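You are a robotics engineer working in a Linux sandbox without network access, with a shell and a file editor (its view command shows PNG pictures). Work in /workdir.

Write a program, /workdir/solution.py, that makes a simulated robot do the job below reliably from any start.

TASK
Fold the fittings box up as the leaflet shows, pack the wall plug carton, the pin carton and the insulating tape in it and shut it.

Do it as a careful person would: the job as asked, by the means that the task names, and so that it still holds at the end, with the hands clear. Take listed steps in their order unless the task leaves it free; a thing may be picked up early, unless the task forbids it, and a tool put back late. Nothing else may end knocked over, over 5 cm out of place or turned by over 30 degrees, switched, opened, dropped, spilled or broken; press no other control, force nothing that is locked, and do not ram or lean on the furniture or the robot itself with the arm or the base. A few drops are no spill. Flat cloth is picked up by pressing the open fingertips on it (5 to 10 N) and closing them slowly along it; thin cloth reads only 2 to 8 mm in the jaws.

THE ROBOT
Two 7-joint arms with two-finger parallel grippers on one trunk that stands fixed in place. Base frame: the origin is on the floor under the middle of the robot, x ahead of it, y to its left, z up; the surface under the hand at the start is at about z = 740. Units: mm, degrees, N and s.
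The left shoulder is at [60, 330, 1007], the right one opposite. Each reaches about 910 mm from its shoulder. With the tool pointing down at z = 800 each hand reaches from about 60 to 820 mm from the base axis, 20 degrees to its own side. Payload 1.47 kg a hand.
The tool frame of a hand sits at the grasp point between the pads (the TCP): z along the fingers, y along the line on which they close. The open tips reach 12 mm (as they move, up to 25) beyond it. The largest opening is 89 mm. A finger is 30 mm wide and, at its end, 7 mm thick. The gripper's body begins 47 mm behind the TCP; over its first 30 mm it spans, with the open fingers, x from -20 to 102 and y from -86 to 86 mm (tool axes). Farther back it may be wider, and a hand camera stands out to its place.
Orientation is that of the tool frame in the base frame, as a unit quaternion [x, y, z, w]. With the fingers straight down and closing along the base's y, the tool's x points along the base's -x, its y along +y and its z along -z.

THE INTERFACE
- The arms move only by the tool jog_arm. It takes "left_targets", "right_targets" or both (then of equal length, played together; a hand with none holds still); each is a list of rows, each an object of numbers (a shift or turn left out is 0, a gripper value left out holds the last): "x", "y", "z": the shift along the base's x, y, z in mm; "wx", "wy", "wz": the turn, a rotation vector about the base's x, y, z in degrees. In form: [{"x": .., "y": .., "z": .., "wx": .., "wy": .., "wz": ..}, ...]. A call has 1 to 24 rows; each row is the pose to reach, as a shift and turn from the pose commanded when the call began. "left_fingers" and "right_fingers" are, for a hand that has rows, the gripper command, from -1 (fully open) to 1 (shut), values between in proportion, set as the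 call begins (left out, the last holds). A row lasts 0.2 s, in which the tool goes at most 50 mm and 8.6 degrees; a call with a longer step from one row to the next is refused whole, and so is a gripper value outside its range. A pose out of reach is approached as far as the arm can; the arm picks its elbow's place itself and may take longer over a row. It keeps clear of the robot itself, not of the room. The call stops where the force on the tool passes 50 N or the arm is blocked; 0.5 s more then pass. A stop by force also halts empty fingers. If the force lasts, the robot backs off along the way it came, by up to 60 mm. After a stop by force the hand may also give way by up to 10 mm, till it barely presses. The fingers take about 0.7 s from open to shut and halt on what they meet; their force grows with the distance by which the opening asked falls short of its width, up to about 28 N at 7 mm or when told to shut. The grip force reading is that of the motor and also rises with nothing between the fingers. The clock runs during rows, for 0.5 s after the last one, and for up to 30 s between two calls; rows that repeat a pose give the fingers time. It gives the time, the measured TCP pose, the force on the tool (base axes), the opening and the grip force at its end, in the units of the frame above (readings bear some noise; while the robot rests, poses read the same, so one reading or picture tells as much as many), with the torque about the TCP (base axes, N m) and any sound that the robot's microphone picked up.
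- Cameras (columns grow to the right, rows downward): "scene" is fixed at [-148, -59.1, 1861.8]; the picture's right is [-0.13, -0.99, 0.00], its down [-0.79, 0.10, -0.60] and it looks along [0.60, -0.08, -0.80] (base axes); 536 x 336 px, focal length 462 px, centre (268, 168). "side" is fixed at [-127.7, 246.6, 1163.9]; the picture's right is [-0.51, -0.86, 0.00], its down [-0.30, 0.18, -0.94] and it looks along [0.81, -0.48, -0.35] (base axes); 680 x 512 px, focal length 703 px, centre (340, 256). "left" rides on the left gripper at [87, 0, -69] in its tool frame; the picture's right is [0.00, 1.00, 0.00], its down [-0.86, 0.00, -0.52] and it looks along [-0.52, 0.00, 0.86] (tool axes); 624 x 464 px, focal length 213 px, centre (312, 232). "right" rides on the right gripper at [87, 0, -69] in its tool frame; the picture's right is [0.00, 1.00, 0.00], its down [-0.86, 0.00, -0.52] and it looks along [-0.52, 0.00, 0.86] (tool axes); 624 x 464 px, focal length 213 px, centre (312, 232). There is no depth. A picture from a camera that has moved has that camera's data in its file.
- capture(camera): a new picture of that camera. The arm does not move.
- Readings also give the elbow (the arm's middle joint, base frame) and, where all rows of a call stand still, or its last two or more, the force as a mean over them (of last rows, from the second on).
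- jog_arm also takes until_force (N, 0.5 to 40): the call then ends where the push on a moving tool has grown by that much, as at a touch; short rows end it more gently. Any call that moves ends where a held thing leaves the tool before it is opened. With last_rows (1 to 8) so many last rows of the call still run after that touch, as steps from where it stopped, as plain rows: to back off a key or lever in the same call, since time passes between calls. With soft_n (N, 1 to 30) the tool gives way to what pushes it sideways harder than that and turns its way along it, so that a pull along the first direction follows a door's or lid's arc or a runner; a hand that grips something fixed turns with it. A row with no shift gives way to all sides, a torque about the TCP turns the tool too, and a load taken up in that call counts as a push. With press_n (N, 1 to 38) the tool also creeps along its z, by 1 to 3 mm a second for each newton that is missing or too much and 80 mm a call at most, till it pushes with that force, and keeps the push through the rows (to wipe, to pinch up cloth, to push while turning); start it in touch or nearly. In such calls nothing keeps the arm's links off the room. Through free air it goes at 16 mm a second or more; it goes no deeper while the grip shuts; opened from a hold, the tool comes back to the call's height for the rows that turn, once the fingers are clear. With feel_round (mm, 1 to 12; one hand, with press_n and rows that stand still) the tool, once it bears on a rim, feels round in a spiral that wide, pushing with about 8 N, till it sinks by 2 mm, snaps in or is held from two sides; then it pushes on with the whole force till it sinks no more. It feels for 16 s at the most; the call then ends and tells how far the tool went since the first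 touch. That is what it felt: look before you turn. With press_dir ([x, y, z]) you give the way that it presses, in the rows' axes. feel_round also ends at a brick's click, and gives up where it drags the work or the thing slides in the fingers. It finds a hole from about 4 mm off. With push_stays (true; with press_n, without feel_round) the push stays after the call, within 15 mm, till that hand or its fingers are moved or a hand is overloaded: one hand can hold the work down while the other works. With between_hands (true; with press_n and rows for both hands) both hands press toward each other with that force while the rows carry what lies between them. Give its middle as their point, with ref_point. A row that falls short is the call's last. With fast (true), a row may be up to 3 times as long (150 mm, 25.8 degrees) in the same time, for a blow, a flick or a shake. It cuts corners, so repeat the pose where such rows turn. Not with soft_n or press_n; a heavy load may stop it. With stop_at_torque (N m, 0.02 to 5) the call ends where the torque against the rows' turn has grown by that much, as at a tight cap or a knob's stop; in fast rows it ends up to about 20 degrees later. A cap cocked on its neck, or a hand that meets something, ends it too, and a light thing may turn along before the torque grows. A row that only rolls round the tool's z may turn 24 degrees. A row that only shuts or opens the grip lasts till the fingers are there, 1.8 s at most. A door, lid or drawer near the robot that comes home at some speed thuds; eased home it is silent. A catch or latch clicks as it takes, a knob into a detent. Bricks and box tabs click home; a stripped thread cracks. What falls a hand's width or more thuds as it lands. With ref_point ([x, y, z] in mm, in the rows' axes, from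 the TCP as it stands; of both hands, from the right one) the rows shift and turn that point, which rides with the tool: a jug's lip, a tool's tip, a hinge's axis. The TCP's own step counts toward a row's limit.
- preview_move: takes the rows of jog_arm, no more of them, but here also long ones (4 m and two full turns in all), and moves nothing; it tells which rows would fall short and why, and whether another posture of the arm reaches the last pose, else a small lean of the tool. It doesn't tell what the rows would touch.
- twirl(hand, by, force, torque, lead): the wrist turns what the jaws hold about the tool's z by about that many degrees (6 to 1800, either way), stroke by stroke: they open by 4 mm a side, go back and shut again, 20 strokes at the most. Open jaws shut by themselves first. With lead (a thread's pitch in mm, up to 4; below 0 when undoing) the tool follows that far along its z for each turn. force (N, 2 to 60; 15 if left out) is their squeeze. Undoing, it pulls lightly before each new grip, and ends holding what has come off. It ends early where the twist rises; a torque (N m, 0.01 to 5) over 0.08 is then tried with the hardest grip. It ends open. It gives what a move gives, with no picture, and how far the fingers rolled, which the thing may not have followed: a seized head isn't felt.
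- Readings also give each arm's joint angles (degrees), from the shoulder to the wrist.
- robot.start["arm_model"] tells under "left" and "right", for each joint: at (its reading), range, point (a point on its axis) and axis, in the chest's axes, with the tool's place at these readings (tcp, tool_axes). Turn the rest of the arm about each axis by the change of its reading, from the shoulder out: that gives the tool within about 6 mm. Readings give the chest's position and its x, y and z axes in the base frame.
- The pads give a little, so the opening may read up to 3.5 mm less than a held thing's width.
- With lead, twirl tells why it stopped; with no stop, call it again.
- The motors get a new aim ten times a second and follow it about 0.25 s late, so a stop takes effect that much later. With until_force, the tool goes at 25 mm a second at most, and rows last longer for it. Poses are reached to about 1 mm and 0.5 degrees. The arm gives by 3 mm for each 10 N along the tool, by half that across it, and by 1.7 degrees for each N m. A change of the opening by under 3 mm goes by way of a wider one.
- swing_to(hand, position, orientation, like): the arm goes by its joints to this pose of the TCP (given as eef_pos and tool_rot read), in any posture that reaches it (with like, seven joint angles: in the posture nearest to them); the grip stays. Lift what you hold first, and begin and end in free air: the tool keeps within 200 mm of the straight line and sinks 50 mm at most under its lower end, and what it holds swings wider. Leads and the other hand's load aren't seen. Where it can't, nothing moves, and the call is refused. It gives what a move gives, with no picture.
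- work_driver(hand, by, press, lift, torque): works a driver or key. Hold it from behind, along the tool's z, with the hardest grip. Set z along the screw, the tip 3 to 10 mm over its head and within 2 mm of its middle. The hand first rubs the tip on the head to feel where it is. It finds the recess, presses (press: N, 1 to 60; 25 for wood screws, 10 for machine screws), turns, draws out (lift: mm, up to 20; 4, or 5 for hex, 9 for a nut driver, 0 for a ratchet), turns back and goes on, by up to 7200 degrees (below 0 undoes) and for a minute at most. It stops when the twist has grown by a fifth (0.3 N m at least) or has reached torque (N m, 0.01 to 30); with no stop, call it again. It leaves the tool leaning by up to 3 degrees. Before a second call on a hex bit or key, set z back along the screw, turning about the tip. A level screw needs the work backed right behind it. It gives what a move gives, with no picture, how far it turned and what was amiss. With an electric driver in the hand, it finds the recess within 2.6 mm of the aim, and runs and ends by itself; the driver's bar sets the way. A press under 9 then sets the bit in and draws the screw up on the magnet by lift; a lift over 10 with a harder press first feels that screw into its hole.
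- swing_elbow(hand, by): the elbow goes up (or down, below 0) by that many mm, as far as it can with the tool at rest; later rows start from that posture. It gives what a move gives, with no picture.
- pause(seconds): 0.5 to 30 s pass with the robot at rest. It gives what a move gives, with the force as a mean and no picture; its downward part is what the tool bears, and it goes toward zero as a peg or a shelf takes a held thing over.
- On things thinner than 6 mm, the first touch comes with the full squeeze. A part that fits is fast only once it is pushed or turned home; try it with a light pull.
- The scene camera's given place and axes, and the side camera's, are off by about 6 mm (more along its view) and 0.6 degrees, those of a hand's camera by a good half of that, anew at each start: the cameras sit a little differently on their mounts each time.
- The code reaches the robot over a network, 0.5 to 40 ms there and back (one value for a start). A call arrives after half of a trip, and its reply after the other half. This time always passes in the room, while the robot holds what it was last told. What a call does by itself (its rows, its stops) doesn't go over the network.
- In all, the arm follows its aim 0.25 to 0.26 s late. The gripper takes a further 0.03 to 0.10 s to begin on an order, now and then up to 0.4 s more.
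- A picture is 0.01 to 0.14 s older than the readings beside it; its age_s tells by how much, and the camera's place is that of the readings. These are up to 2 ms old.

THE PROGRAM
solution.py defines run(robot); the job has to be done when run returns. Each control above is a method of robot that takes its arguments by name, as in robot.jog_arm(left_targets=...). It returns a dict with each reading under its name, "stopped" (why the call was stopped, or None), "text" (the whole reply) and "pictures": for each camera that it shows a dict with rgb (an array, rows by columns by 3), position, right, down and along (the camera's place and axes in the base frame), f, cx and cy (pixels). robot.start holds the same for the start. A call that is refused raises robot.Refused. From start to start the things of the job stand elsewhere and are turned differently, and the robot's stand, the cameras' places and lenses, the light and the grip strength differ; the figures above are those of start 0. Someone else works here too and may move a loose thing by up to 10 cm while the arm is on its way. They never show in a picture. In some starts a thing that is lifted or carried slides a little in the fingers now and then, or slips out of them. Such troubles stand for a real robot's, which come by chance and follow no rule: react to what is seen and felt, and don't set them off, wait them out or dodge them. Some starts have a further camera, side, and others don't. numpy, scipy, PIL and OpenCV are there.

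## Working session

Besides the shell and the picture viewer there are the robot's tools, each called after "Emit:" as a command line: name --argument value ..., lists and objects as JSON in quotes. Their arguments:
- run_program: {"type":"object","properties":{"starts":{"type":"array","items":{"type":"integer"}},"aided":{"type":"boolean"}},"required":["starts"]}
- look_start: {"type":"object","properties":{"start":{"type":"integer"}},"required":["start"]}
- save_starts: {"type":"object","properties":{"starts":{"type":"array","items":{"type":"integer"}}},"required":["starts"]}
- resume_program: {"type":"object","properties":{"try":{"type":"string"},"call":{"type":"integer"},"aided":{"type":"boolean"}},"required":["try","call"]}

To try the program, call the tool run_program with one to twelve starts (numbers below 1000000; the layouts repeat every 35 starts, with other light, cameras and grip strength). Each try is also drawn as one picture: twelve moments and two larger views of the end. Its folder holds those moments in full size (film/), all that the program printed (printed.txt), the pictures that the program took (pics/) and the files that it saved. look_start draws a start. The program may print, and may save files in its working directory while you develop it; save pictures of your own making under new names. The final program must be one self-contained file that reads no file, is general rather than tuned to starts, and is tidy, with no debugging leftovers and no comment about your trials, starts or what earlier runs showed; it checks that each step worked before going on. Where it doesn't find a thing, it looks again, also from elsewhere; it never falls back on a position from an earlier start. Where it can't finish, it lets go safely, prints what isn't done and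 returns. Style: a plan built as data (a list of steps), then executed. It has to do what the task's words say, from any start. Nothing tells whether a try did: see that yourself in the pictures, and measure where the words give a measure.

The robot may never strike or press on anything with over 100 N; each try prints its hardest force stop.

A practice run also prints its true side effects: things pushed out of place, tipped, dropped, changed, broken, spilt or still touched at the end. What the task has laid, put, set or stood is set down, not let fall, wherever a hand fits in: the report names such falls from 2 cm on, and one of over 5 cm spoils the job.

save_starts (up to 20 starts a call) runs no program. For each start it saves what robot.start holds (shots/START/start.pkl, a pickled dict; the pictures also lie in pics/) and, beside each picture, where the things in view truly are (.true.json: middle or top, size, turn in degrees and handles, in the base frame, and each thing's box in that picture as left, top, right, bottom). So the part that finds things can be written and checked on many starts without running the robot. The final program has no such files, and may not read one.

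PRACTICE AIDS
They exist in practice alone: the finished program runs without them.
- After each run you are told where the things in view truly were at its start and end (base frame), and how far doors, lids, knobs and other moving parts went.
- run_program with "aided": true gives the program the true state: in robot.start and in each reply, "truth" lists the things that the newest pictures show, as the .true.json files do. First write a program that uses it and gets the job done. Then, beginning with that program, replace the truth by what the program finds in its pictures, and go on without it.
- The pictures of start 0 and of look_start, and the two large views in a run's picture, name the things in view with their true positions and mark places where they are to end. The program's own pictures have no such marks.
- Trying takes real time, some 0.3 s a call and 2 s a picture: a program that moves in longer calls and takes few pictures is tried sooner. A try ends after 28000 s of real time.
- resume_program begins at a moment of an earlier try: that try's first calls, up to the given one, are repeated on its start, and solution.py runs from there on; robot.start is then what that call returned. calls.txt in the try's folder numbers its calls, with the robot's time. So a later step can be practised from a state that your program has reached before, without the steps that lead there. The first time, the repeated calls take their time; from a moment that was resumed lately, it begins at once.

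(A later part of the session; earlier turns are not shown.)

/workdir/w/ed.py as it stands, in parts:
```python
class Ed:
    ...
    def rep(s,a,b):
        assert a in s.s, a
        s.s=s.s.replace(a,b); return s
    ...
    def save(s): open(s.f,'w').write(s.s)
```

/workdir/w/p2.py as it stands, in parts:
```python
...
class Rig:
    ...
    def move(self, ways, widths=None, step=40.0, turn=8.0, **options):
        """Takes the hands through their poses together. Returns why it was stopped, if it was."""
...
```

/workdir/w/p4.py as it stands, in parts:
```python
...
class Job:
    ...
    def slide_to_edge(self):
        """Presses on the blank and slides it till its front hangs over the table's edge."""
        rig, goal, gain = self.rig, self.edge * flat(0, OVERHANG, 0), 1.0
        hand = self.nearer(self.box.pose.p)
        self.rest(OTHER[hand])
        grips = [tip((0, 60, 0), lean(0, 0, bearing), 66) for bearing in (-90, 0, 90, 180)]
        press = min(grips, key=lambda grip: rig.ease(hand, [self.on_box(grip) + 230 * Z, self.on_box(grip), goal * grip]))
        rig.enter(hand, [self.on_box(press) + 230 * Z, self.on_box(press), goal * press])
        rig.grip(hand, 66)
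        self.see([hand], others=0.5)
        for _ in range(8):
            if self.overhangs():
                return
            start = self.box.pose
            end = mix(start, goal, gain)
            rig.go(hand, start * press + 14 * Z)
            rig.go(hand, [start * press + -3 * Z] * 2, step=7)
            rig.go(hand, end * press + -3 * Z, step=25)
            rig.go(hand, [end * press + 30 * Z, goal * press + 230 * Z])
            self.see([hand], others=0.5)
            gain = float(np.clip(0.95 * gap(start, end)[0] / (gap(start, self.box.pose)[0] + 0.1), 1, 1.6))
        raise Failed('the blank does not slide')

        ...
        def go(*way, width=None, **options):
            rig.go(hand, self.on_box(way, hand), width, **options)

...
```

```bash
cd /workdir; cat w/p2.py; cat w/p1.py
```

```text
# ---------------------------------------------------------------- arms

class Arm:
    """One arm's kinematics, for many postures (rows of joint angles) at a time."""

    HAND = np.array([(*WRIST, 55), (0, 0, -190, 45), (0, 0, -140, 48), (0, -24, -105, 32), (0, 24, -105, 32),
                     (0, -24, -75, 30), (0, 24, -75, 30), (93, 0, -84, 28), (0, 0, 0, 20)], float)
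    RADII = np.r_[[55] * 4, [48] * 4, 70, HAND[:, 3]]
    LINKS = 11          # so many of the balls belong to the arm and wrist, the rest to the hand

    def __init__(self, model, chest):
        self.zero, self.limits = np.radians(model['at']), np.radians(model['range'])
        self.points, self.axes = chest(model['point']), np.array([chest.R @ unit(a) for a in model['axis']])
        self.tool = chest * Pose(model['tcp'], np.array(model['tool_axes']).T)
        self.shoulder = self.points[1]
        self.cross = [np.cross(np.eye(3), a) for a in self.axes]

    def chain(self, q):
        R, t = np.tile(np.eye(3), (len(q), 1, 1)), np.zeros((len(q), 3))
        points, axes = [], []
        for i, K in enumerate(self.cross):
            points.append(R @ self.points[i] + t)
            axes.append(R @ self.axes[i])
            d = (q[:, i] - self.zero[i])[:, None, None]
            R = R @ (np.eye(3) + np.sin(d) * K + (1 - np.cos(d)) * (K @ K))
            t = points[-1] - R @ self.points[i]
        return R @ self.tool.p + t, R @ self.tool.R, np.stack(points, 1), np.stack(axes, 1)

    def follow(self, q, goal, rounds=4, stride=0.25):
        """The least joint motion toward a pose, as the robot makes it, and the miss in mm."""
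        for k in range(rounds + 1):
            p, R, points, axes = self.chain(q)
            miss = np.c_[(goal.p - p) / 200, Rotation.from_matrix(goal.R @ R.transpose(0, 2, 1)).as_rotvec()]
            if k == rounds:
                return q, 200 * np.linalg.norm(miss, axis=1)
            Jt = np.concatenate([np.cross(axes, p[:, None] - points) / 200, axes], 2)
            dq = (Jt @ np.linalg.solve(Jt.transpose(0, 2, 1) @ Jt + 0.001 * np.eye(6), miss[..., None]))[..., 0]
            q = q + dq * np.minimum(1, stride / (np.abs(dq).max(1, keepdims=True) + 1e-9))

    def postures(self, pose):
        """A spread of postures that reach a pose."""
        bearing = bearing_of(pose(WRIST) - self.shoulder) * self.axes[0, 2]
        seeds = [(bearing - 0.8 * swing, lift, swing, 115, fore, bend, roll) for swing in range(-100, 101, 25)
                 for lift in (-25, 35) for fore, bend in ((0, 70), (90, 50), (-90, 50), (0, -50)) for roll in (-90, 90)]
        q, miss = self.follow(np.radians(seeds), pose, 30, 0.4)
        q = (q + math.pi) % math.tau - math.pi
        q = q[(miss < 1) & (self.leeway(q) > 4)]
        return q[np.unique(np.round(q / 0.25), axis=0, return_index=True)[1]]

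    @staticmethod
    def fingers(width):
        """Balls (middle and radius, in the tool's axes) round the fingers and their links."""
        y, z = width / 2, reach_of(width)
        knuckle, bend = vec(y + 9, z - 46), vec(*(np.interp(width, (0, WIDE), r) for r in ((48, 82), (-36, -68))))
        balls = [(x, y + 5, z - back, 11) for x in (-8, 8) for back in (7, 20, 33)]
        balls += [(x, *(knuckle + (bend - knuckle) * t), 13) for x in (-7, 7) for t in (0, 0.25, 0.5, 0.75, 1)]
        return np.vstack([balls, balls * vec(1, -1, 1, 1)])

    def stretch(self, pose):
        return np.linalg.norm(pose(WRIST) - self.shoulder)

    def leeway(self, q):
        return np.degrees(np.minimum(q - self.limits[:, 0], self.limits[:, 1] - q)).min(1)

    def balls(self, q):
        """The middles of the balls that stand for the arm and the hand."""
        p, R, points, axes = self.chain(q)
        shoulder, elbow, wrist = points[:, 1], points[:, 3], points[:, 5]
        forearm = axes[:, 4] * np.sign(np.sum(axes[:, 4] * (wrist - elbow), 1, keepdims=True))
        links = [shoulder + (elbow - shoulder) * t for t in (0, 0.33, 0.66, 1)] + [wrist - forearm * d for d in (270, 200, 135, 70, 0)]
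        return np.concatenate([np.stack(links, 1), p[:, None] + self.HAND[:, :3] @ R.transpose(0, 2, 1)], 1)


class Rig:
    """The robot's two arms: moves by absolute poses, and postures chosen for the work ahead."""

    def __init__(self, robot):
        self.robot, self.last = robot, robot.start
        chest = Pose(robot.start['chest position'], np.array(robot.start['chest axes']).T)
        self.arm = {h: Arm(robot.start['arm_model'][h], chest) for h in HANDS}
        self.aimed = {h: self.at(h) for h in HANDS}
        self.solids = {}        # name: (pose, low corner, high corner) of what the arms must clear
        self.card = {}          # the same for the box, which they may pass more closely
        self.clicks = 0

    def call(self, control, **arguments):
        reply = getattr(self.robot, control)(**arguments)
        if 'time' in reply:
            self.last = reply
            self.clicks += 'click' in reply['text']
        return reply

    def at(self, hand):
        return Pose(self.last[hand + '_eef_pos'], Rotation.from_quat(self.last[hand + '_tool_rot']).as_matrix())

    def joints(self, hand):
        return np.radians([self.last[hand + '_joint angles']])

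    def force(self, hand):
        return np.array(self.last.get(hand + '_mean force', self.last[hand + '_ft_force']))

    def width(self, hand):
        return self.last[hand + '_gripper_width']

    def picture(self, camera):
        return self.call('capture', camera=camera)['pictures'][camera]

    def bulk(self):
        """Balls (middle and radius) round all of both arms, fingers included."""
        balls = []
        for hand, arm in self.arm.items():
            fingers = arm.fingers(self.width(hand))
            balls += [np.c_[arm.balls(self.joints(hand))[0], arm.RADII + 6][:-1], np.c_[self.at(hand)(fingers[:, :3]), fingers[:, 3]]]
        return np.vstack(balls)

    def wait(self, seconds):
        self.call('pause', seconds=seconds)

    def lags(self, hand):
        return max(gap(self.at(hand), self.aimed[hand])) > 6 + np.linalg.norm(self.force(hand))

    def move(self, ways, widths=None, step=40.0, turn=8.0, **options):
        """Takes the hands through their poses together. Returns why it was stopped, if it was."""
        ways = {h: [way] if isinstance(way, Pose) else list(way) for h, way in ways.items()}
        goals = [{h: way[min(i, len(way) - 1)] for h, way in ways.items()} for i in range(max(map(len, ways.values())))]
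        options.update({h + '_fingers': float(np.clip(1 - 2 * w / WIDE, -1, 1)) for h, w in (widths or {}).items()})
        for _ in range(40):
            rows, before = [], self.aimed
            for goal in goals:
                n = max(steps_between(before[h], goal[h], step, turn) for h in ways)
                rows += [{h: mix(before[h], goal[h], k / n) for h in ways} for k in range(1, n + 1)]
                before = goal
            rows, goals = rows[:24], rows[24:]
            for h in ways:
                shifts = (np.r_[row[h].p - self.aimed[h].p, np.degrees(turn_between(self.aimed[h], row[h]))] for row in rows)
                options[h + '_targets'] = [dict(zip(('x', 'y', 'z', 'wx', 'wy', 'wz'), map(float, s))) for s in shifts]
            held = {h: self.width(h) for h in ways if not widths}
            stopped = self.call('jog_arm', **options)['stopped']
            if stopped:
                self.wait(0.5)
                self.aimed.update({h: self.at(h) for h in ways})
                if 'left the tool' not in stopped or any(self.width(h) < width - 15 for h, width in held.items()):
                    return stopped
                off = [sum(far + 3 * angle for far, angle in (gap(self.aimed[h], row[h]) for h in ways)) for row in rows]
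                goals = rows[min(int(np.argmin(off)) + 1, len(rows) - 1):] + goals
                continue
            self.aimed.update(rows[-1])
            if any(map(self.lags, ways)):
                self.wait(1)
            for h in filter(self.lags, ways):
                self.aimed[h] = self.at(h)
                return f'the {h} arm fell short'
            if not goals:
                return None
        return 'stopped again and again'

    def both(self, ways, widths=None, **options):
        stopped = self.move(ways, widths, **options)
        if stopped:
            raise Failed(stopped)

    def go(self, hand, way, width=None, **options):
        self.both({hand: way}, None if width is None else {hand: width}, **options)

    def grip(self, hand, width):
        self.go(hand, self.aimed[hand], width)

    def let_go(self, hand, width):
        self.move({hand: self.aimed[hand]}, {hand: width})
        self.aimed[hand] = self.at(hand)

    def crowding(self, hand, q, beside=None, whole=False):
        """A penalty for each posture whose links (or hand too) come near the room or the other arm."""
        arm, other = self.arm[hand], self.arm[OTHER[hand]]
        n = None if whole else arm.LINKS
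        balls, radii = arm.balls(q)[:, :n], arm.RADII[:n]
        theirs = other.balls(self.joints(OTHER[hand]) if beside is None else beside[None])[0]
        room = (np.linalg.norm(balls[:, :, None] - theirs, axis=3) - other.RADII).min(2)
        for solids, allowance in ((self.solids, 0), (self.card, 15)):
            for pose, low, high in solids.values():
                room = np.minimum(room, box_distance(pose.inv()(balls), low, high) + allowance)
        room[:, 7:] = np.minimum(room[:, 7:], box_distance(balls[:, 7:] - arm.shoulder, vec(-50, -50, -300), vec(50, 50, 50)))
        return np.maximum(0, 50 - (room - radii).min(1)) ** 2 / 25

    def rate(self, hand, q, way, beside=None):
        """How badly each posture would fare along a way, and the posture in which it would end."""
        arm = self.arm[hand]
        worst = np.zeros((4, len(q)))
        askew = 12 * np.abs(q[:, 1] * np.sin(q[:, 2])) + 8 * (np.abs(q[:, 2]) > 2) + 20 * np.maximum(0, -0.6 - q[:, 1] * np.cos(q[:, 2]))
        askew += 70 * (q[:, 5] < -0.4)
        for a, b in zip(way, way[1:] + way[-1:]):
            n = steps_between(a, b, 48, 8)
            far, angle = gap(a, b)
            for k in range(1, n + 1):
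                before, (q, miss) = q, arm.follow(q, mix(a, b, k / n), 3)
                speed = np.degrees(np.abs(q - before)).max(1) * 8 / max(angle / n, far / n / 6, 2)
                worst = np.maximum(worst, [30 * np.maximum(0, miss - 1.5), np.maximum(0, 22 - arm.leeway(q)) ** 2 / 8,
                                           np.maximum(0, speed - 14) ** 2 / 15, self.crowding(hand, q, beside)])
        return worst.sum(0) + askew + 40 * (q[:, 5] < -0.4), q

    def ease(self, hand, way, beside=None):
        """How badly the best posture would fare along a way; `beside` is a posture of the other arm."""
        q = self.arm[hand].postures(way[0])
        return min(self.rate(hand, q, way, beside)[0].min(), 500) if len(q) else 500

    def ranked_postures(self, hand, way, partner):
        """The best postures in which to begin a way, and their penalties, the swing into them included."""
        arm, now = self.arm[hand], self.joints(hand)
        q = np.vstack([arm.postures(way[0]), arm.follow(now, way[0], 20)[0]])
        floor = min(self.at(hand).p[2], way[0].p[2]) - 25
        swing = np.zeros(len(q))
        for t in np.linspace(0.1, 0.9, 9):
            between = now + (q - now) * t
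            p = arm.chain(between)[0]
            astray = np.linalg.norm(p - mix(self.at(hand), way[0], t).p, axis=1)
            swing = np.maximum(swing, self.crowding(hand, between, whole=True) + np.maximum(0, floor - p[:, 2]) + np.maximum(0, astray - 130))
        cost, ends = self.rate(hand, q, way)
        cost += swing + 2 * np.abs(q - now).max(1)
        best = np.argsort(cost)[:8]
        cost = cost[best] + [sum(self.ease(OTHER[hand], theirs, ends[i]) for theirs in partner) / max(len(partner), 1) for i in best]
        return q[best[np.argsort(cost)]], np.sort(cost)

    def enter(self, hand, way, partner=()):
        """Swings the arm through free air to the first pose of a way, in a posture that suits all of it
        and leaves room for the ways that the other arm is to go next."""
        postures, costs = self.ranked_postures(hand, way, partner)
        for q, cost in zip(postures, costs):
            if cost > min(costs[0] + 60, 400):
                break
            try:
                stopped = self.call('swing_to', hand=hand, position=way[0].p.tolist(), like=np.degrees(q).tolist(),
                                    orientation=Rotation.from_matrix(way[0].R).as_quat().tolist())['stopped']
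            except self.robot.Refused:
                continue
            self.aimed[hand] = self.at(hand) if stopped else way[0]
            if stopped:
                raise Failed(stopped)
            return
        raise Failed(f'the {hand} arm finds no way to its work')

import itertools
import math
from dataclasses import dataclass

import cv2
import numpy as np
from scipy.optimize import least_squares
from scipy.spatial import cKDTree
from scipy.spatial.transform import Rotation

X, Y, Z = np.eye(3)
HANDS = ('left', 'right')
OTHER = {'left': 'right', 'right': 'left'}
SIDE = {'left': -1, 'right': 1}
TIP = 24.3          # the shut fingertips' reach beyond the TCP
WRIST = (0, 0, -247)    # in the tool's axes
WIDE = 88.8         # the largest opening
TOP = 740.0         # the table top's height


class Failed(Exception):
    """A step did not work."""


# ---------------------------------------------------------------- poses

def vec(*values):
    return np.array(values, float)


def unit(v):
    return np.asarray(v, float) / np.linalg.norm(v)


def cos_sin(degrees):
    return math.cos(math.radians(degrees)), math.sin(math.radians(degrees))


def rot(axis, degrees):
    return cv2.Rodrigues(unit(axis) * math.radians(degrees))[0]


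def aim(fingers, camera):
    """The tool's axes from the way the fingers point and the side its camera is on."""
    z = unit(fingers)
    x = unit(camera - z * (camera @ z))
    return np.column_stack([x, np.cross(z, x), z])


def lean(toward, tilt, camera):
    """Fingers down, the camera at one bearing, the wrist then tilted toward another."""
    c, s = cos_sin(toward)
    return rot((-s, c, 0), tilt) @ aim(-Z, vec(*cos_sin(camera), 0))


class Pose:
    """A place and a turn. `a * b` chains poses, `a(points)` maps points, `a + d` shifts."""

    def __init__(self, p=(0, 0, 0), R=None):
        self.p = np.array(p, float)
        self.R = np.eye(3) if R is None else R

    def __mul__(self, other):
        return Pose(self.p + self.R @ other.p, self.R @ other.R)

    def __call__(self, *point):
        return self.p + np.asarray(point[0] if len(point) == 1 else point, float) @ self.R.T

    def __add__(self, shift):
        return Pose(self.p + shift, self.R)

    def inv(self):
        return Pose(-self.R.T @ self.p, self.R.T)

    @property
    def yaw(self):
        return bearing_of(self.R[:, 0])


def flat(x, y, yaw, z=0.0):
    return Pose((x, y, z), rot(Z, yaw))


def about(point, axis, degrees):
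    R = rot(axis, degrees)
    return Pose(point - R @ np.asarray(point, float), R)


def reach_of(width):
    return np.interp(width, (0, WIDE / 2, WIDE), (TIP, TIP - 1.3, 12))


def tip(point, R, width=0.0, finger=0):
    """The TCP pose that puts the fingertips' middle (or that of the +y or -y finger) at a point."""
    return Pose(point - reach_of(width) * R[:, 2] - finger * width / 2 * R[:, 1], R)


def sided(pose, side):
    """A pose meant for the box's left side, mirrored if it is wanted on the right."""
    if side == 'left':
        return pose
    M = np.diag([-1.0, 1, 1])
    return Pose(M @ pose.p, M @ pose.R @ np.diag([1.0, -1, 1]))


def turn_between(a, b):
    return Rotation.from_matrix(b.R @ a.R.T).as_rotvec()


def gap(a, b):
    return np.linalg.norm(a.p - b.p), math.degrees(np.linalg.norm(turn_between(a, b)))


def mix(a, b, t):
    return Pose(a.p + (b.p - a.p) * t, Rotation.from_rotvec(turn_between(a, b) * t).as_matrix() @ a.R)


def steps_between(a, b, step, turn):
    far, angle = gap(a, b)
    return max(1, math.ceil(max(far / step, angle / turn) - 1e-6))


def along(way, step=25, turn=8):
    """A way's poses with enough others between them."""
    return [mix(a, b, k / n) for a, b in zip(way, way[1:]) for n in [steps_between(a, b, step, turn)] for k in range(n)] + way[-1:]


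def wrapped(degrees):
    return (degrees + 180) % 360 - 180


def grid(*axes):
    return np.stack(np.meshgrid(*axes, indexing='ij'), -1)


def bearing_of(v):
    return math.degrees(math.atan2(v[1], v[0]))


def cheapest(options, further, limit=math.inf):
    """The best (penalty, choice) option under a limit, once the penalties from `further(choice, margin)` are added."""
    best = limit, None
    for cost, choice in sorted(options, key=lambda option: option[0]):
        extras = further(choice, best[0] - cost)
        while cost < best[0]:
            extra = next(extras, None)
            if extra is None:
                best = cost, choice
            else:
                cost += extra
    return best


def best_few(options, count):
    return sorted(options, key=lambda option: option[0])[:count]


def box_distance(points, low, high):
    return np.linalg.norm(np.maximum(np.maximum(low - points, points - high), 0), axis=-1)


def room_between(balls, solid):
    """The least gap between some balls (middle and radius) and a block (pose, low corner, high corner)."""
    pose, low, high = solid
    return (box_distance(pose.inv()(balls[:, :3]), low, high) - balls[:, 3]).min()
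```

```bash
cd /workdir; tail -30 runs/056_start89/full.txt | cut -c1-400; ls runs/056_start89 runs/056_start89/film; cat w/mk.sh
```

```text
1 swing_to 4  | [2 2 1] 0 tilt 0 l: [ 390.  410. 1030.] F[-1. -0.  0.] w88.8 [-14 -27   0 132   0  75 -14] r: [ 498. -416. 1012.] F[ 1. -0.  0.] w88.9 [-63  -9  49 116   7  70 163]
2 swing_to 7  | [2 2 1] 0 tilt 0 l: [ 390.  410. 1030.] F[-0. -0. -0.] w88.8 [-14 -27   0 132   0  75 -14] r: [ 517. -176. 1048.] F[-0. -1. -0.] w88.9 [ 12  -5   6 111   0  67  65]
3 jog_arm 8  | [2 2 1] 0 tilt 0 l: [ 390.  410. 1030.] F[-0.  0. -0.] w88.8 [-14 -27   0 132   0  75 -14] r: [ 517. -175. 1048.] F[ 0. -0.  0.] w0.0 [ 12  -5   6 111   0  67  65]
5 swing_to 12  | [2 2 1] 0 tilt 0 l: [ 390.  410. 1030.] F[-0. -0.  0.] w88.8 [-14 -27   0 132   0  75 -14] r: [ 525. -173.  978.] F[-0. -0.  0.] w0.0 [ 15  -2   3 119   0  56 -65]
6 jog_arm 12  | [2 2 1] 0 tilt 0 l: [ 390.  410. 1030.] F[ 0.  0. -0.] w88.8 [-14 -27   0 132   0  75 -14] r: [ 525. -173.  978.] F[ 0. -0.  0.] w0.0 [ 15  -1   3 119   0  56 -65]
8 swing_to 14  | [2 2 1] 0 tilt 0 l: [ 390.  410. 1030.] F[-0. -0.  0.] w88.8 [-14 -27   0 132   0  75 -14] r: [ 390. -410. 1030.] F[-0.  0.  0.] w0.0 [ -8 -27  -5 132  -2  75 -12]
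9 swing_to 17  | [2 2 1] 0 tilt 0 l: [ 462.  -71. 1021.] F[-1. -0. -0.] w88.8 [ 25   0  20 116   0  38 -65] r: [ 390. -410. 1030.] F[ 0.  0. -0.] w0.0 [ -8 -27  -5 132  -2  75 -12]
10 jog_arm 19  | [2 2 1] 0 tilt 0 l: [ 462.  -72. 1022.] F[-0.  0. -0.] w0.0 [ 25   0  20 116   0  38 -65] r: [ 390. -410. 1030.] F[-0. -0. -0.] w0.0 [ -8 -27  -5 132  -2  75 -12]
12 swing_to 22  | [2 2 1] 0 tilt 0 l: [482. -92. 958.] F[ 0. -0.  0.] w0.0 [ 43  10   2 116  -1  30  66] r: [ 390. -410. 1030.] F[-0. -0.  0.] w0.0 [ -8 -27  -5 132  -2  75 -12]
13 jog_arm 23  | [2 2 1] 0 tilt 0 l: [482. -92. 958.] F[ 0.  0. -0.] w0.0 [ 43  10   2 116  -1  30  65] r: [ 390. -410. 1030.] F[-0. -0.  1.] w0.0 [ -8 -27  -5 132  -2  75 -12]
15 swing_to 25  | [2 2 1] 0 tilt 0 l: [ 390.  410. 1030.] F[0. 0. 0.] w0.0 [ -8 -28  -5 132  -2  75 -12] r: [ 390. -410. 1030.] F[-0.  0. -0.] w0.0 [ -8 -27  -5 132  -2  75 -12]
16 swing_to 41  | [0 0 1] -0 tilt 0 l: [ 390.  410. 1030.] F[-1.  0.  1.] w0.0 [ -8 -27  -5 132  -2  75 -11] r: [ 564. -143.  988.] F[0. 0. 0.] w0.0 [ 18  12   2  98  -1  70 -46]
17 jog_arm 42  | [0 0 1] -0 tilt 0 l: [ 390.  410. 1030.] F[-0.  0. -0.] w0.0 [ -8 -27  -5 132  -2  75 -11] r: [ 564. -144.  987.] F[ 0. -0.  0.] w66.4 [ 18  12   2  98   0  70 -46]
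18 pause 44  | [0 0 1] -0 tilt 0 l: [ 390.  410. 1030.] F[-0. -0.  0.] w0.0 [ -8 -27  -5 132  -2  75 -11] r: [ 564. -144.  987.] F[0. 0. 0.] w66.4 [ 18  12   2  98   0  70 -46]
20 jog_arm 45  | [-1  0  1] -0 tilt 0 l: [ 390.  410. 1030.] F[ 0. -1. -0.] w0.0 [ -8 -27  -5 132  -2  75 -11] r: [ 568. -144.  772.] F[-0.  1.  0.] w66.4 [ 18  29   2 112  -2  39 -45]
21 jog_arm 47  | [-1  0  1] -0 tilt 0 l: [ 390.  410. 1030.] F[0. 0. 1.] w0.0 [ -8 -27  -5 132  -2  75 -11] r: [ 566. -145.  761.] F[-2. -2. 11.] w67.8 [ 18  31   2 112  -2  38 -45]
22 jog_arm 48  | [ -6 -46   1] -10 tilt 0 l: [ 389.  410. 1030.] F[-1. -1.  0.] w0.0 [ -8 -27  -5 132  -2  75 -12] r: [ 551. -183.  762.] F[-0. -0. -0.] w66.4 [ 17  26   0 119   0  34 -38]
23 pause 49  | [ -6 -45   1] -10 tilt 0 l: [ 390.  410. 1030.] F[ 0.  0. -0.] w0.0 [ -8 -27  -5 132  -2  75 -11] r: [ 552. -182.  762.] F[-0.  0.  1.] w66.4 [ 16  26   0 119   0  34 -38]
24 jog_arm 50  | [ -9 -75   1] -14 tilt 0 l: [ 390.  410. 1030.] F[0. 0. 0.] w0.0 [ -8 -27  -5 132  -2  75 -11] r: [ 538. -221.  762.] F[-1. -2.  5.] w65.5 [ 15  23  -2 124   2  33 -35]
25 pause 51  | [ -9 -75   1] -14 tilt 0 l: [ 390.  410. 1030.] F[0. 0. 0.] w0.0 [ -8 -27  -5 132  -2  75 -11] r: [ 538. -221.  762.] F[-1. -1.  4.] w65.5 [ 15  23  -2 124   2  33 -34]
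runs/056_start89:
calls.txt
film
film.png
full.txt
log.txt
pics
printed.txt
solution.py
state_0.pkl
state_1.pkl
state_2.pkl
state_3.pkl
view_000_left.pkl
view_000_right.pkl
view_004_right.pkl
view_007_right.pkl
view_011_left.pkl
view_014_left.pkl
view_019_right.pkl

runs/056_start89/film:
00_0s.png
01_7s.png
02_7s.png
03_12s.png
04_19s.png
05_19s.png
06_25s.png
07_25s.png
08_41s.png
09_47s.png
10_47s.png
11_51s.png
#!/bin/bash
# mk.sh final | mk.sh [LAST [RUN FIRST]]
cd /workdir
cat w/p1.py w/p2.py w/p3.py w/p4.py > solution.py
if [ "$1" != final ]; then
L=${1:-$(python3 -c "import solution;print(len(solution.PLAN)-1)")}
if [ -n "$2" ]; then R=$(basename $(ls -d runs/$2* | head -1))
 echo "RESUME, FIRST, LAST, GIVE_UP = '$R', $3, $L, False" >> solution.py; python3 -c "import pickle;print('$R','call',pickle.load(open('runs/$R/state_$3.pkl','rb'))['rig']['n'] if $3 else 0)"
else echo "RESUME, FIRST, LAST, GIVE_UP = None, 0, $L, False" >> solution.py; fi
cat w/dev2.py >> solution.py; fi
python3 -m py_compile solution.py
```

View /workdir/runs/056_start89/film.png

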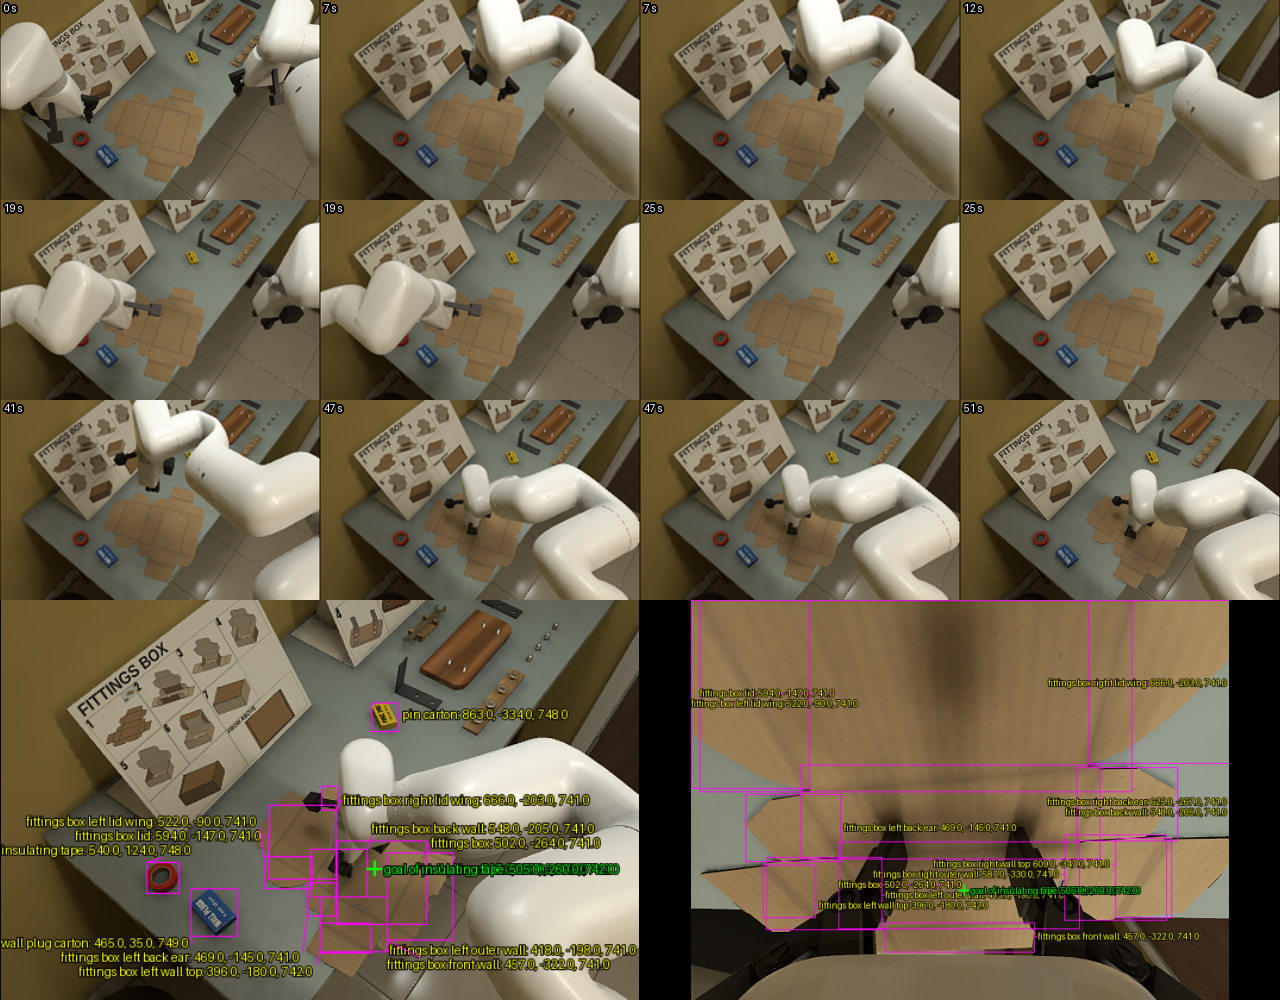

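```bash
cd /workdir; cat runs/056_start89/printed.txt | tail -30 | cut -c1-500; tail -8 runs/056_start89/calls.txt | cut -c1-900; cat w/dev2.py
```

```text
FAILED 3 slide the blank to the edge [25]: stopped in row 3 (right hand): the force on the tool passed its limit at 50 N (the readings are from after the stop); the commanded pose is now the measured one
18 43.5 s pause
19 43.5 s capture
20 45.4 s jog_arm
21 46.7 s jog_arm
22 47.9 s jog_arm
23 48.9 s pause
24 50.3 s jog_arm
25 51.3 s pause


# ================================================================ dev harness (never in the final program)
import pickle, time, traceback
np.set_printoptions(precision=1, suppress=True, linewidth=200)
LOG = open('log.txt', 'w')
def say(*a): print(*a, file=LOG, flush=True)
class DevRig(Rig):
    n = 0
    def __init__(self, robot):
        super().__init__(robot); self.T = {}; self.note(robot.start)
    def note(self, rep):
        for t in rep.get('truth') or []: self.T[t['name'].replace('fittings box ', '')] = dict(t, t=self.last['time'])
    def call(self, control, **a):
        self.n += 1
        try: rep = super().call(control, **a)
        except self.robot.Refused as e: say('   REFUSED', control, str(e)[:200]); raise
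        self.note(rep)
        if rep.get('stopped') and 'as much as was asked' not in rep['stopped']: say(f'   [{self.n}] stopped:', rep['stopped'][:90], self.width('left'), self.width('right'))
        for l in rep.get('text', '').split('\n'):
            if l.startswith('heard'): say(f'   [{self.n}]', l[:80])
        if control != 'capture':
            print(self.n, control, f"{self.last['time']:.0f}", self.state(), *(f"{h[0]}: {self.at(h).p.round()} F{self.force(h).round()} w{self.width(h)} {self.J(h)}" for h in HANDS), file=FULL, flush=True)
            for h in HANDS:
                if np.linalg.norm(self.force(h)) > 22: say(f'   [{self.n}] force', h, self.force(h))
        if control == 'swing_to' and np.abs(np.array(a['like']) - self.last[a['hand'] + '_joint angles']).max() > 12: say('   swing wanted', np.round(a['like']), 'got', self.J(a['hand']))
        return rep
    def ranked_postures(self, hand, way, pa):
        q, c = super().ranked_postures(hand, way, pa)
        if c[0] > 70: say('   posture', hand, np.round(np.degrees(q[0])), 'cost', round(c[0]))
        return q, c
    def J(self, h): return np.round(self.last[h + '_joint angles']).astype(int)
    def true_box(self):
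        t = self.T.get('fittings box'); return t and flat(*t['centre'][:2], t['yaw'], TOP)
    def state(self):
        sh = lambda n: ''.join(w[0] for w in n.replace('wing', 'G').split()).upper()
        done = self.clicks > 1
        s = ' '.join(f"{sh(n)}={t['now']:.0f}" + ('' if t['t'] == self.last['time'] else '?') for n, t in sorted(self.T.items()) if abs(t.get('now', 0)) > 2.5 and not (done and ('ear' in n or n.count(' ') > 1 and 'wing' not in n)))
        t = self.T.get('fittings box')
        if t and JOB and JOB[0].box: s += f" | {np.round(JOB[0].box.pose.inv()(t['centre'])).astype(int)} {wrapped(t['yaw'] - JOB[0].box.pose.yaw):.0f} tilt {t['tilt']}"
        return s
FULL = open('full.txt', 'w'); JOB = []
class DevEyes(Eyes):
    def fit(self, views, box, spread, **k):
        r = super().fit(views, box, spread, **k); self.found = r[1]; return r
    def view(self, hand, picture=None):
        picture = picture or self.rig.picture(hand)
        pickle.dump(dict(hand=hand, pic={k: v for k, v in picture.items() if k != 'rgb'}, bulk=self.rig.bulk(), offsets=self.offsets, tints=self.tints, T=self.rig.T, now=self.rig.last['time'],
                         box=JOB[0].box and (JOB[0].box.pose.p, JOB[0].box.pose.R, JOB[0].box.folds)), open(f'view_{self.rig.n:03d}_{hand}.pkl', 'wb'))
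        return super().view(hand, picture)
    def folded(self, views, box, name):
        a = super().folded(views, box, name); sc = [sum(v.rim_seen(Box(box.pose, box.folds | {name: x}), name) for v in views) for x in range(0, 111, 5)]
        say('   folded', name, a, round(max(sc[17:]), 1), round(max(sc[:15]), 1), 5 * int(np.argmax(sc))); return a
    def fullest(self, view, box, guesses):
        a = super().fullest(view, box, guesses)
        if box.folds['lid']: say('   fullest', round(a[0]), a[1].folds['lid'])
        return a
class DevView(View):
    def shift_of(self, thing, place, way):
        s = super().shift_of(thing, place, way); name = [k for k in THINGS if THINGS[k] is thing][0]; t = JOB[0].rig.T.get(name)
        if t: d = t['centre'] - place(0, 0, thing.size[2] / 2); say(f"   shift [{JOB[0].rig.n}] {name[:4]} seen {s:.0f} true {d @ way:.0f} dz {d[2]:.0f} tilt {t['tilt']}")
        return s
Rig, Eyes0, Eyes, View = DevRig, Eyes, DevEyes, DevView
class DevJob(Job):
    def see(self, *a, **k):
        before = self.box.pose; folds = super().see(*a, **k)
        say(f'   see [{self.rig.n}] found {self.eyes.found:.2f} moved {(before.inv() * self.box.pose).p[:2]} {wrapped(self.box.pose.yaw - before.yaw):.1f} fw {folds["front"]:.0f} bw {folds["back"]:.0f} lid {folds["lid"]:.0f} :', self.rig.state())
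        return folds
    def err(self, name):
        t = self.rig.T.get(name); p = self.things.get(name)
        return f"{name[:4]} {(p.p - t['centre'])[:2]} {0 if THINGS[name].round else wrapped(2 * (p.yaw - t['yaw'])) / 2:.0f} z{t['centre'][2] - TOP:.0f} t{t['tilt']}" if t and p else ''
    def survey(self):
        super().survey(); say('   offsets', *[o.round(2).tolist() for o in self.eyes.offsets.values()], 'table', self.table.p[:2], round(self.table.yaw, 2), 'leaflet', self.table.inv()(self.rig.solids['leaflet'][0].p)[:2], *map(self.err, THINGS))
    def choose_places(self):
        super().choose_places(); say('   W', self.folding.p[:2], round(self.folding.yaw), 'C', self.closing.p[:2], round(self.closing.yaw), 'edge', self.table.inv()(self.edge.p)[0].round())
    def look_for(self, name):
        r = super().look_for(name); say(f'   look_for [{self.rig.n}]', name, bool(r), self.err(name)); return r
    def take(self, c, route):
        a = self.table.inv()(self.things[c.name].p)[:2].round(); r = super().take(c, route)
        say(f'   take [{self.rig.n}]', c.hand, 'tilt', round(math.degrees(math.acos(-c.grasp.R[2, 2]))), round(c.grasp.yaw), a, r, self.rig.width(c.hand), self.err(c.name)); return r
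    def set_down(self, c, place, play):
        r = super().set_down(c, place, play)
        say(f'   set_down [{self.rig.n}]', self.table.inv()(place.p)[:2].round(), r, self.err(c.name)); return r
def plain(v):
    if isinstance(v, Pose): return ('#pose', v.p, v.R)
    if isinstance(v, Box): return ('#box', plain(v.pose), v.folds)
    if isinstance(v, dict): return {k: plain(x) for k, x in v.items()}
    if isinstance(v, (tuple, list)): return type(v)(map(plain, v))
    return v
def rich(v):
    if isinstance(v, tuple) and v and isinstance(v[0], str): return Pose(*v[1:]) if v[0] == '#pose' else Box(rich(v[1]), v[2])
    if isinstance(v, dict): return {k: rich(x) for k, x in v.items()}
    if isinstance(v, (tuple, list)): return type(v)(map(rich, v))
    return v
def run(robot):
    if RESUME:
        st = rich(pickle.load(open(f'/workdir/runs/{RESUME}/state_{FIRST}.pkl', 'rb')))
        class Again:
            Refused = robot.Refused
            start = {**st['rig']['last'], 'arm_model': st['model'], **robot.start}
            def __getattr__(s, k): return getattr(robot, k)
        job = DevJob(Again()); vars(job).update(st['job']); vars(job.rig).update(st['rig']); vars(job.eyes).update(st['eyes'])
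    else: job = DevJob(robot)
    JOB.append(job); g = job.rig; t0 = time.time()
    for i, (title, step, *a) in list(enumerate(PLAN))[FIRST:LAST + 1] + [(LAST + 1, (None, None))]:
        pickle.dump(plain(dict(model=g.robot.start['arm_model'], job={k: v for k, v in vars(job).items() if k not in ('rig', 'eyes', 'views')}, eyes=dict(tints=job.eyes.tints, offsets=job.eyes.offsets),
                               rig={**{k: v for k, v in vars(g).items() if k not in ('robot', 'arm')}, 'last': {k: v for k, v in g.last.items() if k != 'pictures'}})), open(f'state_{i}.pkl', 'wb'))
        if not title: break
        say(f'== {i} {title} [{g.n}] t={g.last["time"]:.0f} real={time.time() - t0:.0f}', g.state())
        try: getattr(job, step.__name__)(*a)
        except (Failed, robot.Refused) as e:
            say('FAILED', e, g.J('left'), g.J('right'), g.state()); print(f'FAILED {i} {title} [{g.n}]: {e}')
            if GIVE_UP: job.give_up()
            return
        except Exception: say(traceback.format_exc()); print('CRASH', i, traceback.format_exc()[-300:]); return
    say('END', g.state(), f'real={time.time() - t0:.0f}'); print('END', g.state())
```

```bash
cd /workdir; cat w/ed.py; python3 - <<'E'
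import sys; sys.path.insert(0,'w')
from ed import Ed
e=Ed('w/p4.py')
e.rep("""            rig.go(hand, [start * press + -3 * Z] * 2, step=7)
            rig.go(hand, end * press + -3 * Z, step=25)
            rig.go(hand, [end * press + 30 * Z, goal * press + 230 * Z])
""","""            if not rig.move({hand: [start * press + -3 * Z] * 2}, step=7):
                rig.move({hand: end * press + -3 * Z}, step=25)
            rig.go(hand, [rig.aimed[hand] + 33 * Z, goal * press + 230 * Z], 66)
""")
e.save()
E
w/mk.sh
```

```text
class Ed:
    def __init__(s,f): s.f='/workdir/w/'+f; s.s=open(s.f).read()
    def rep(s,a,b):
        assert a in s.s, a
        s.s=s.s.replace(a,b); return s
    def cut(s,a,b,new):
        i=s.s.index(a); j=s.s.index(b,i); s.s=s.s[:i]+new+s.s[j:]; return s
    def save(s): open(s.f,'w').write(s.s)
Traceback (most recent call last):
  File "<stdin>", line 3, in <module>
  File "/workdir/w/ed.py", line 2, in __init__
    def __init__(s,f): s.f='/workdir/w/'+f; s.s=open(s.f).read()
                                                ~~~~^^^^^
FileNotFoundError: [Errno 2] No such file or directory: '/workdir/w/w/p4.py'
```

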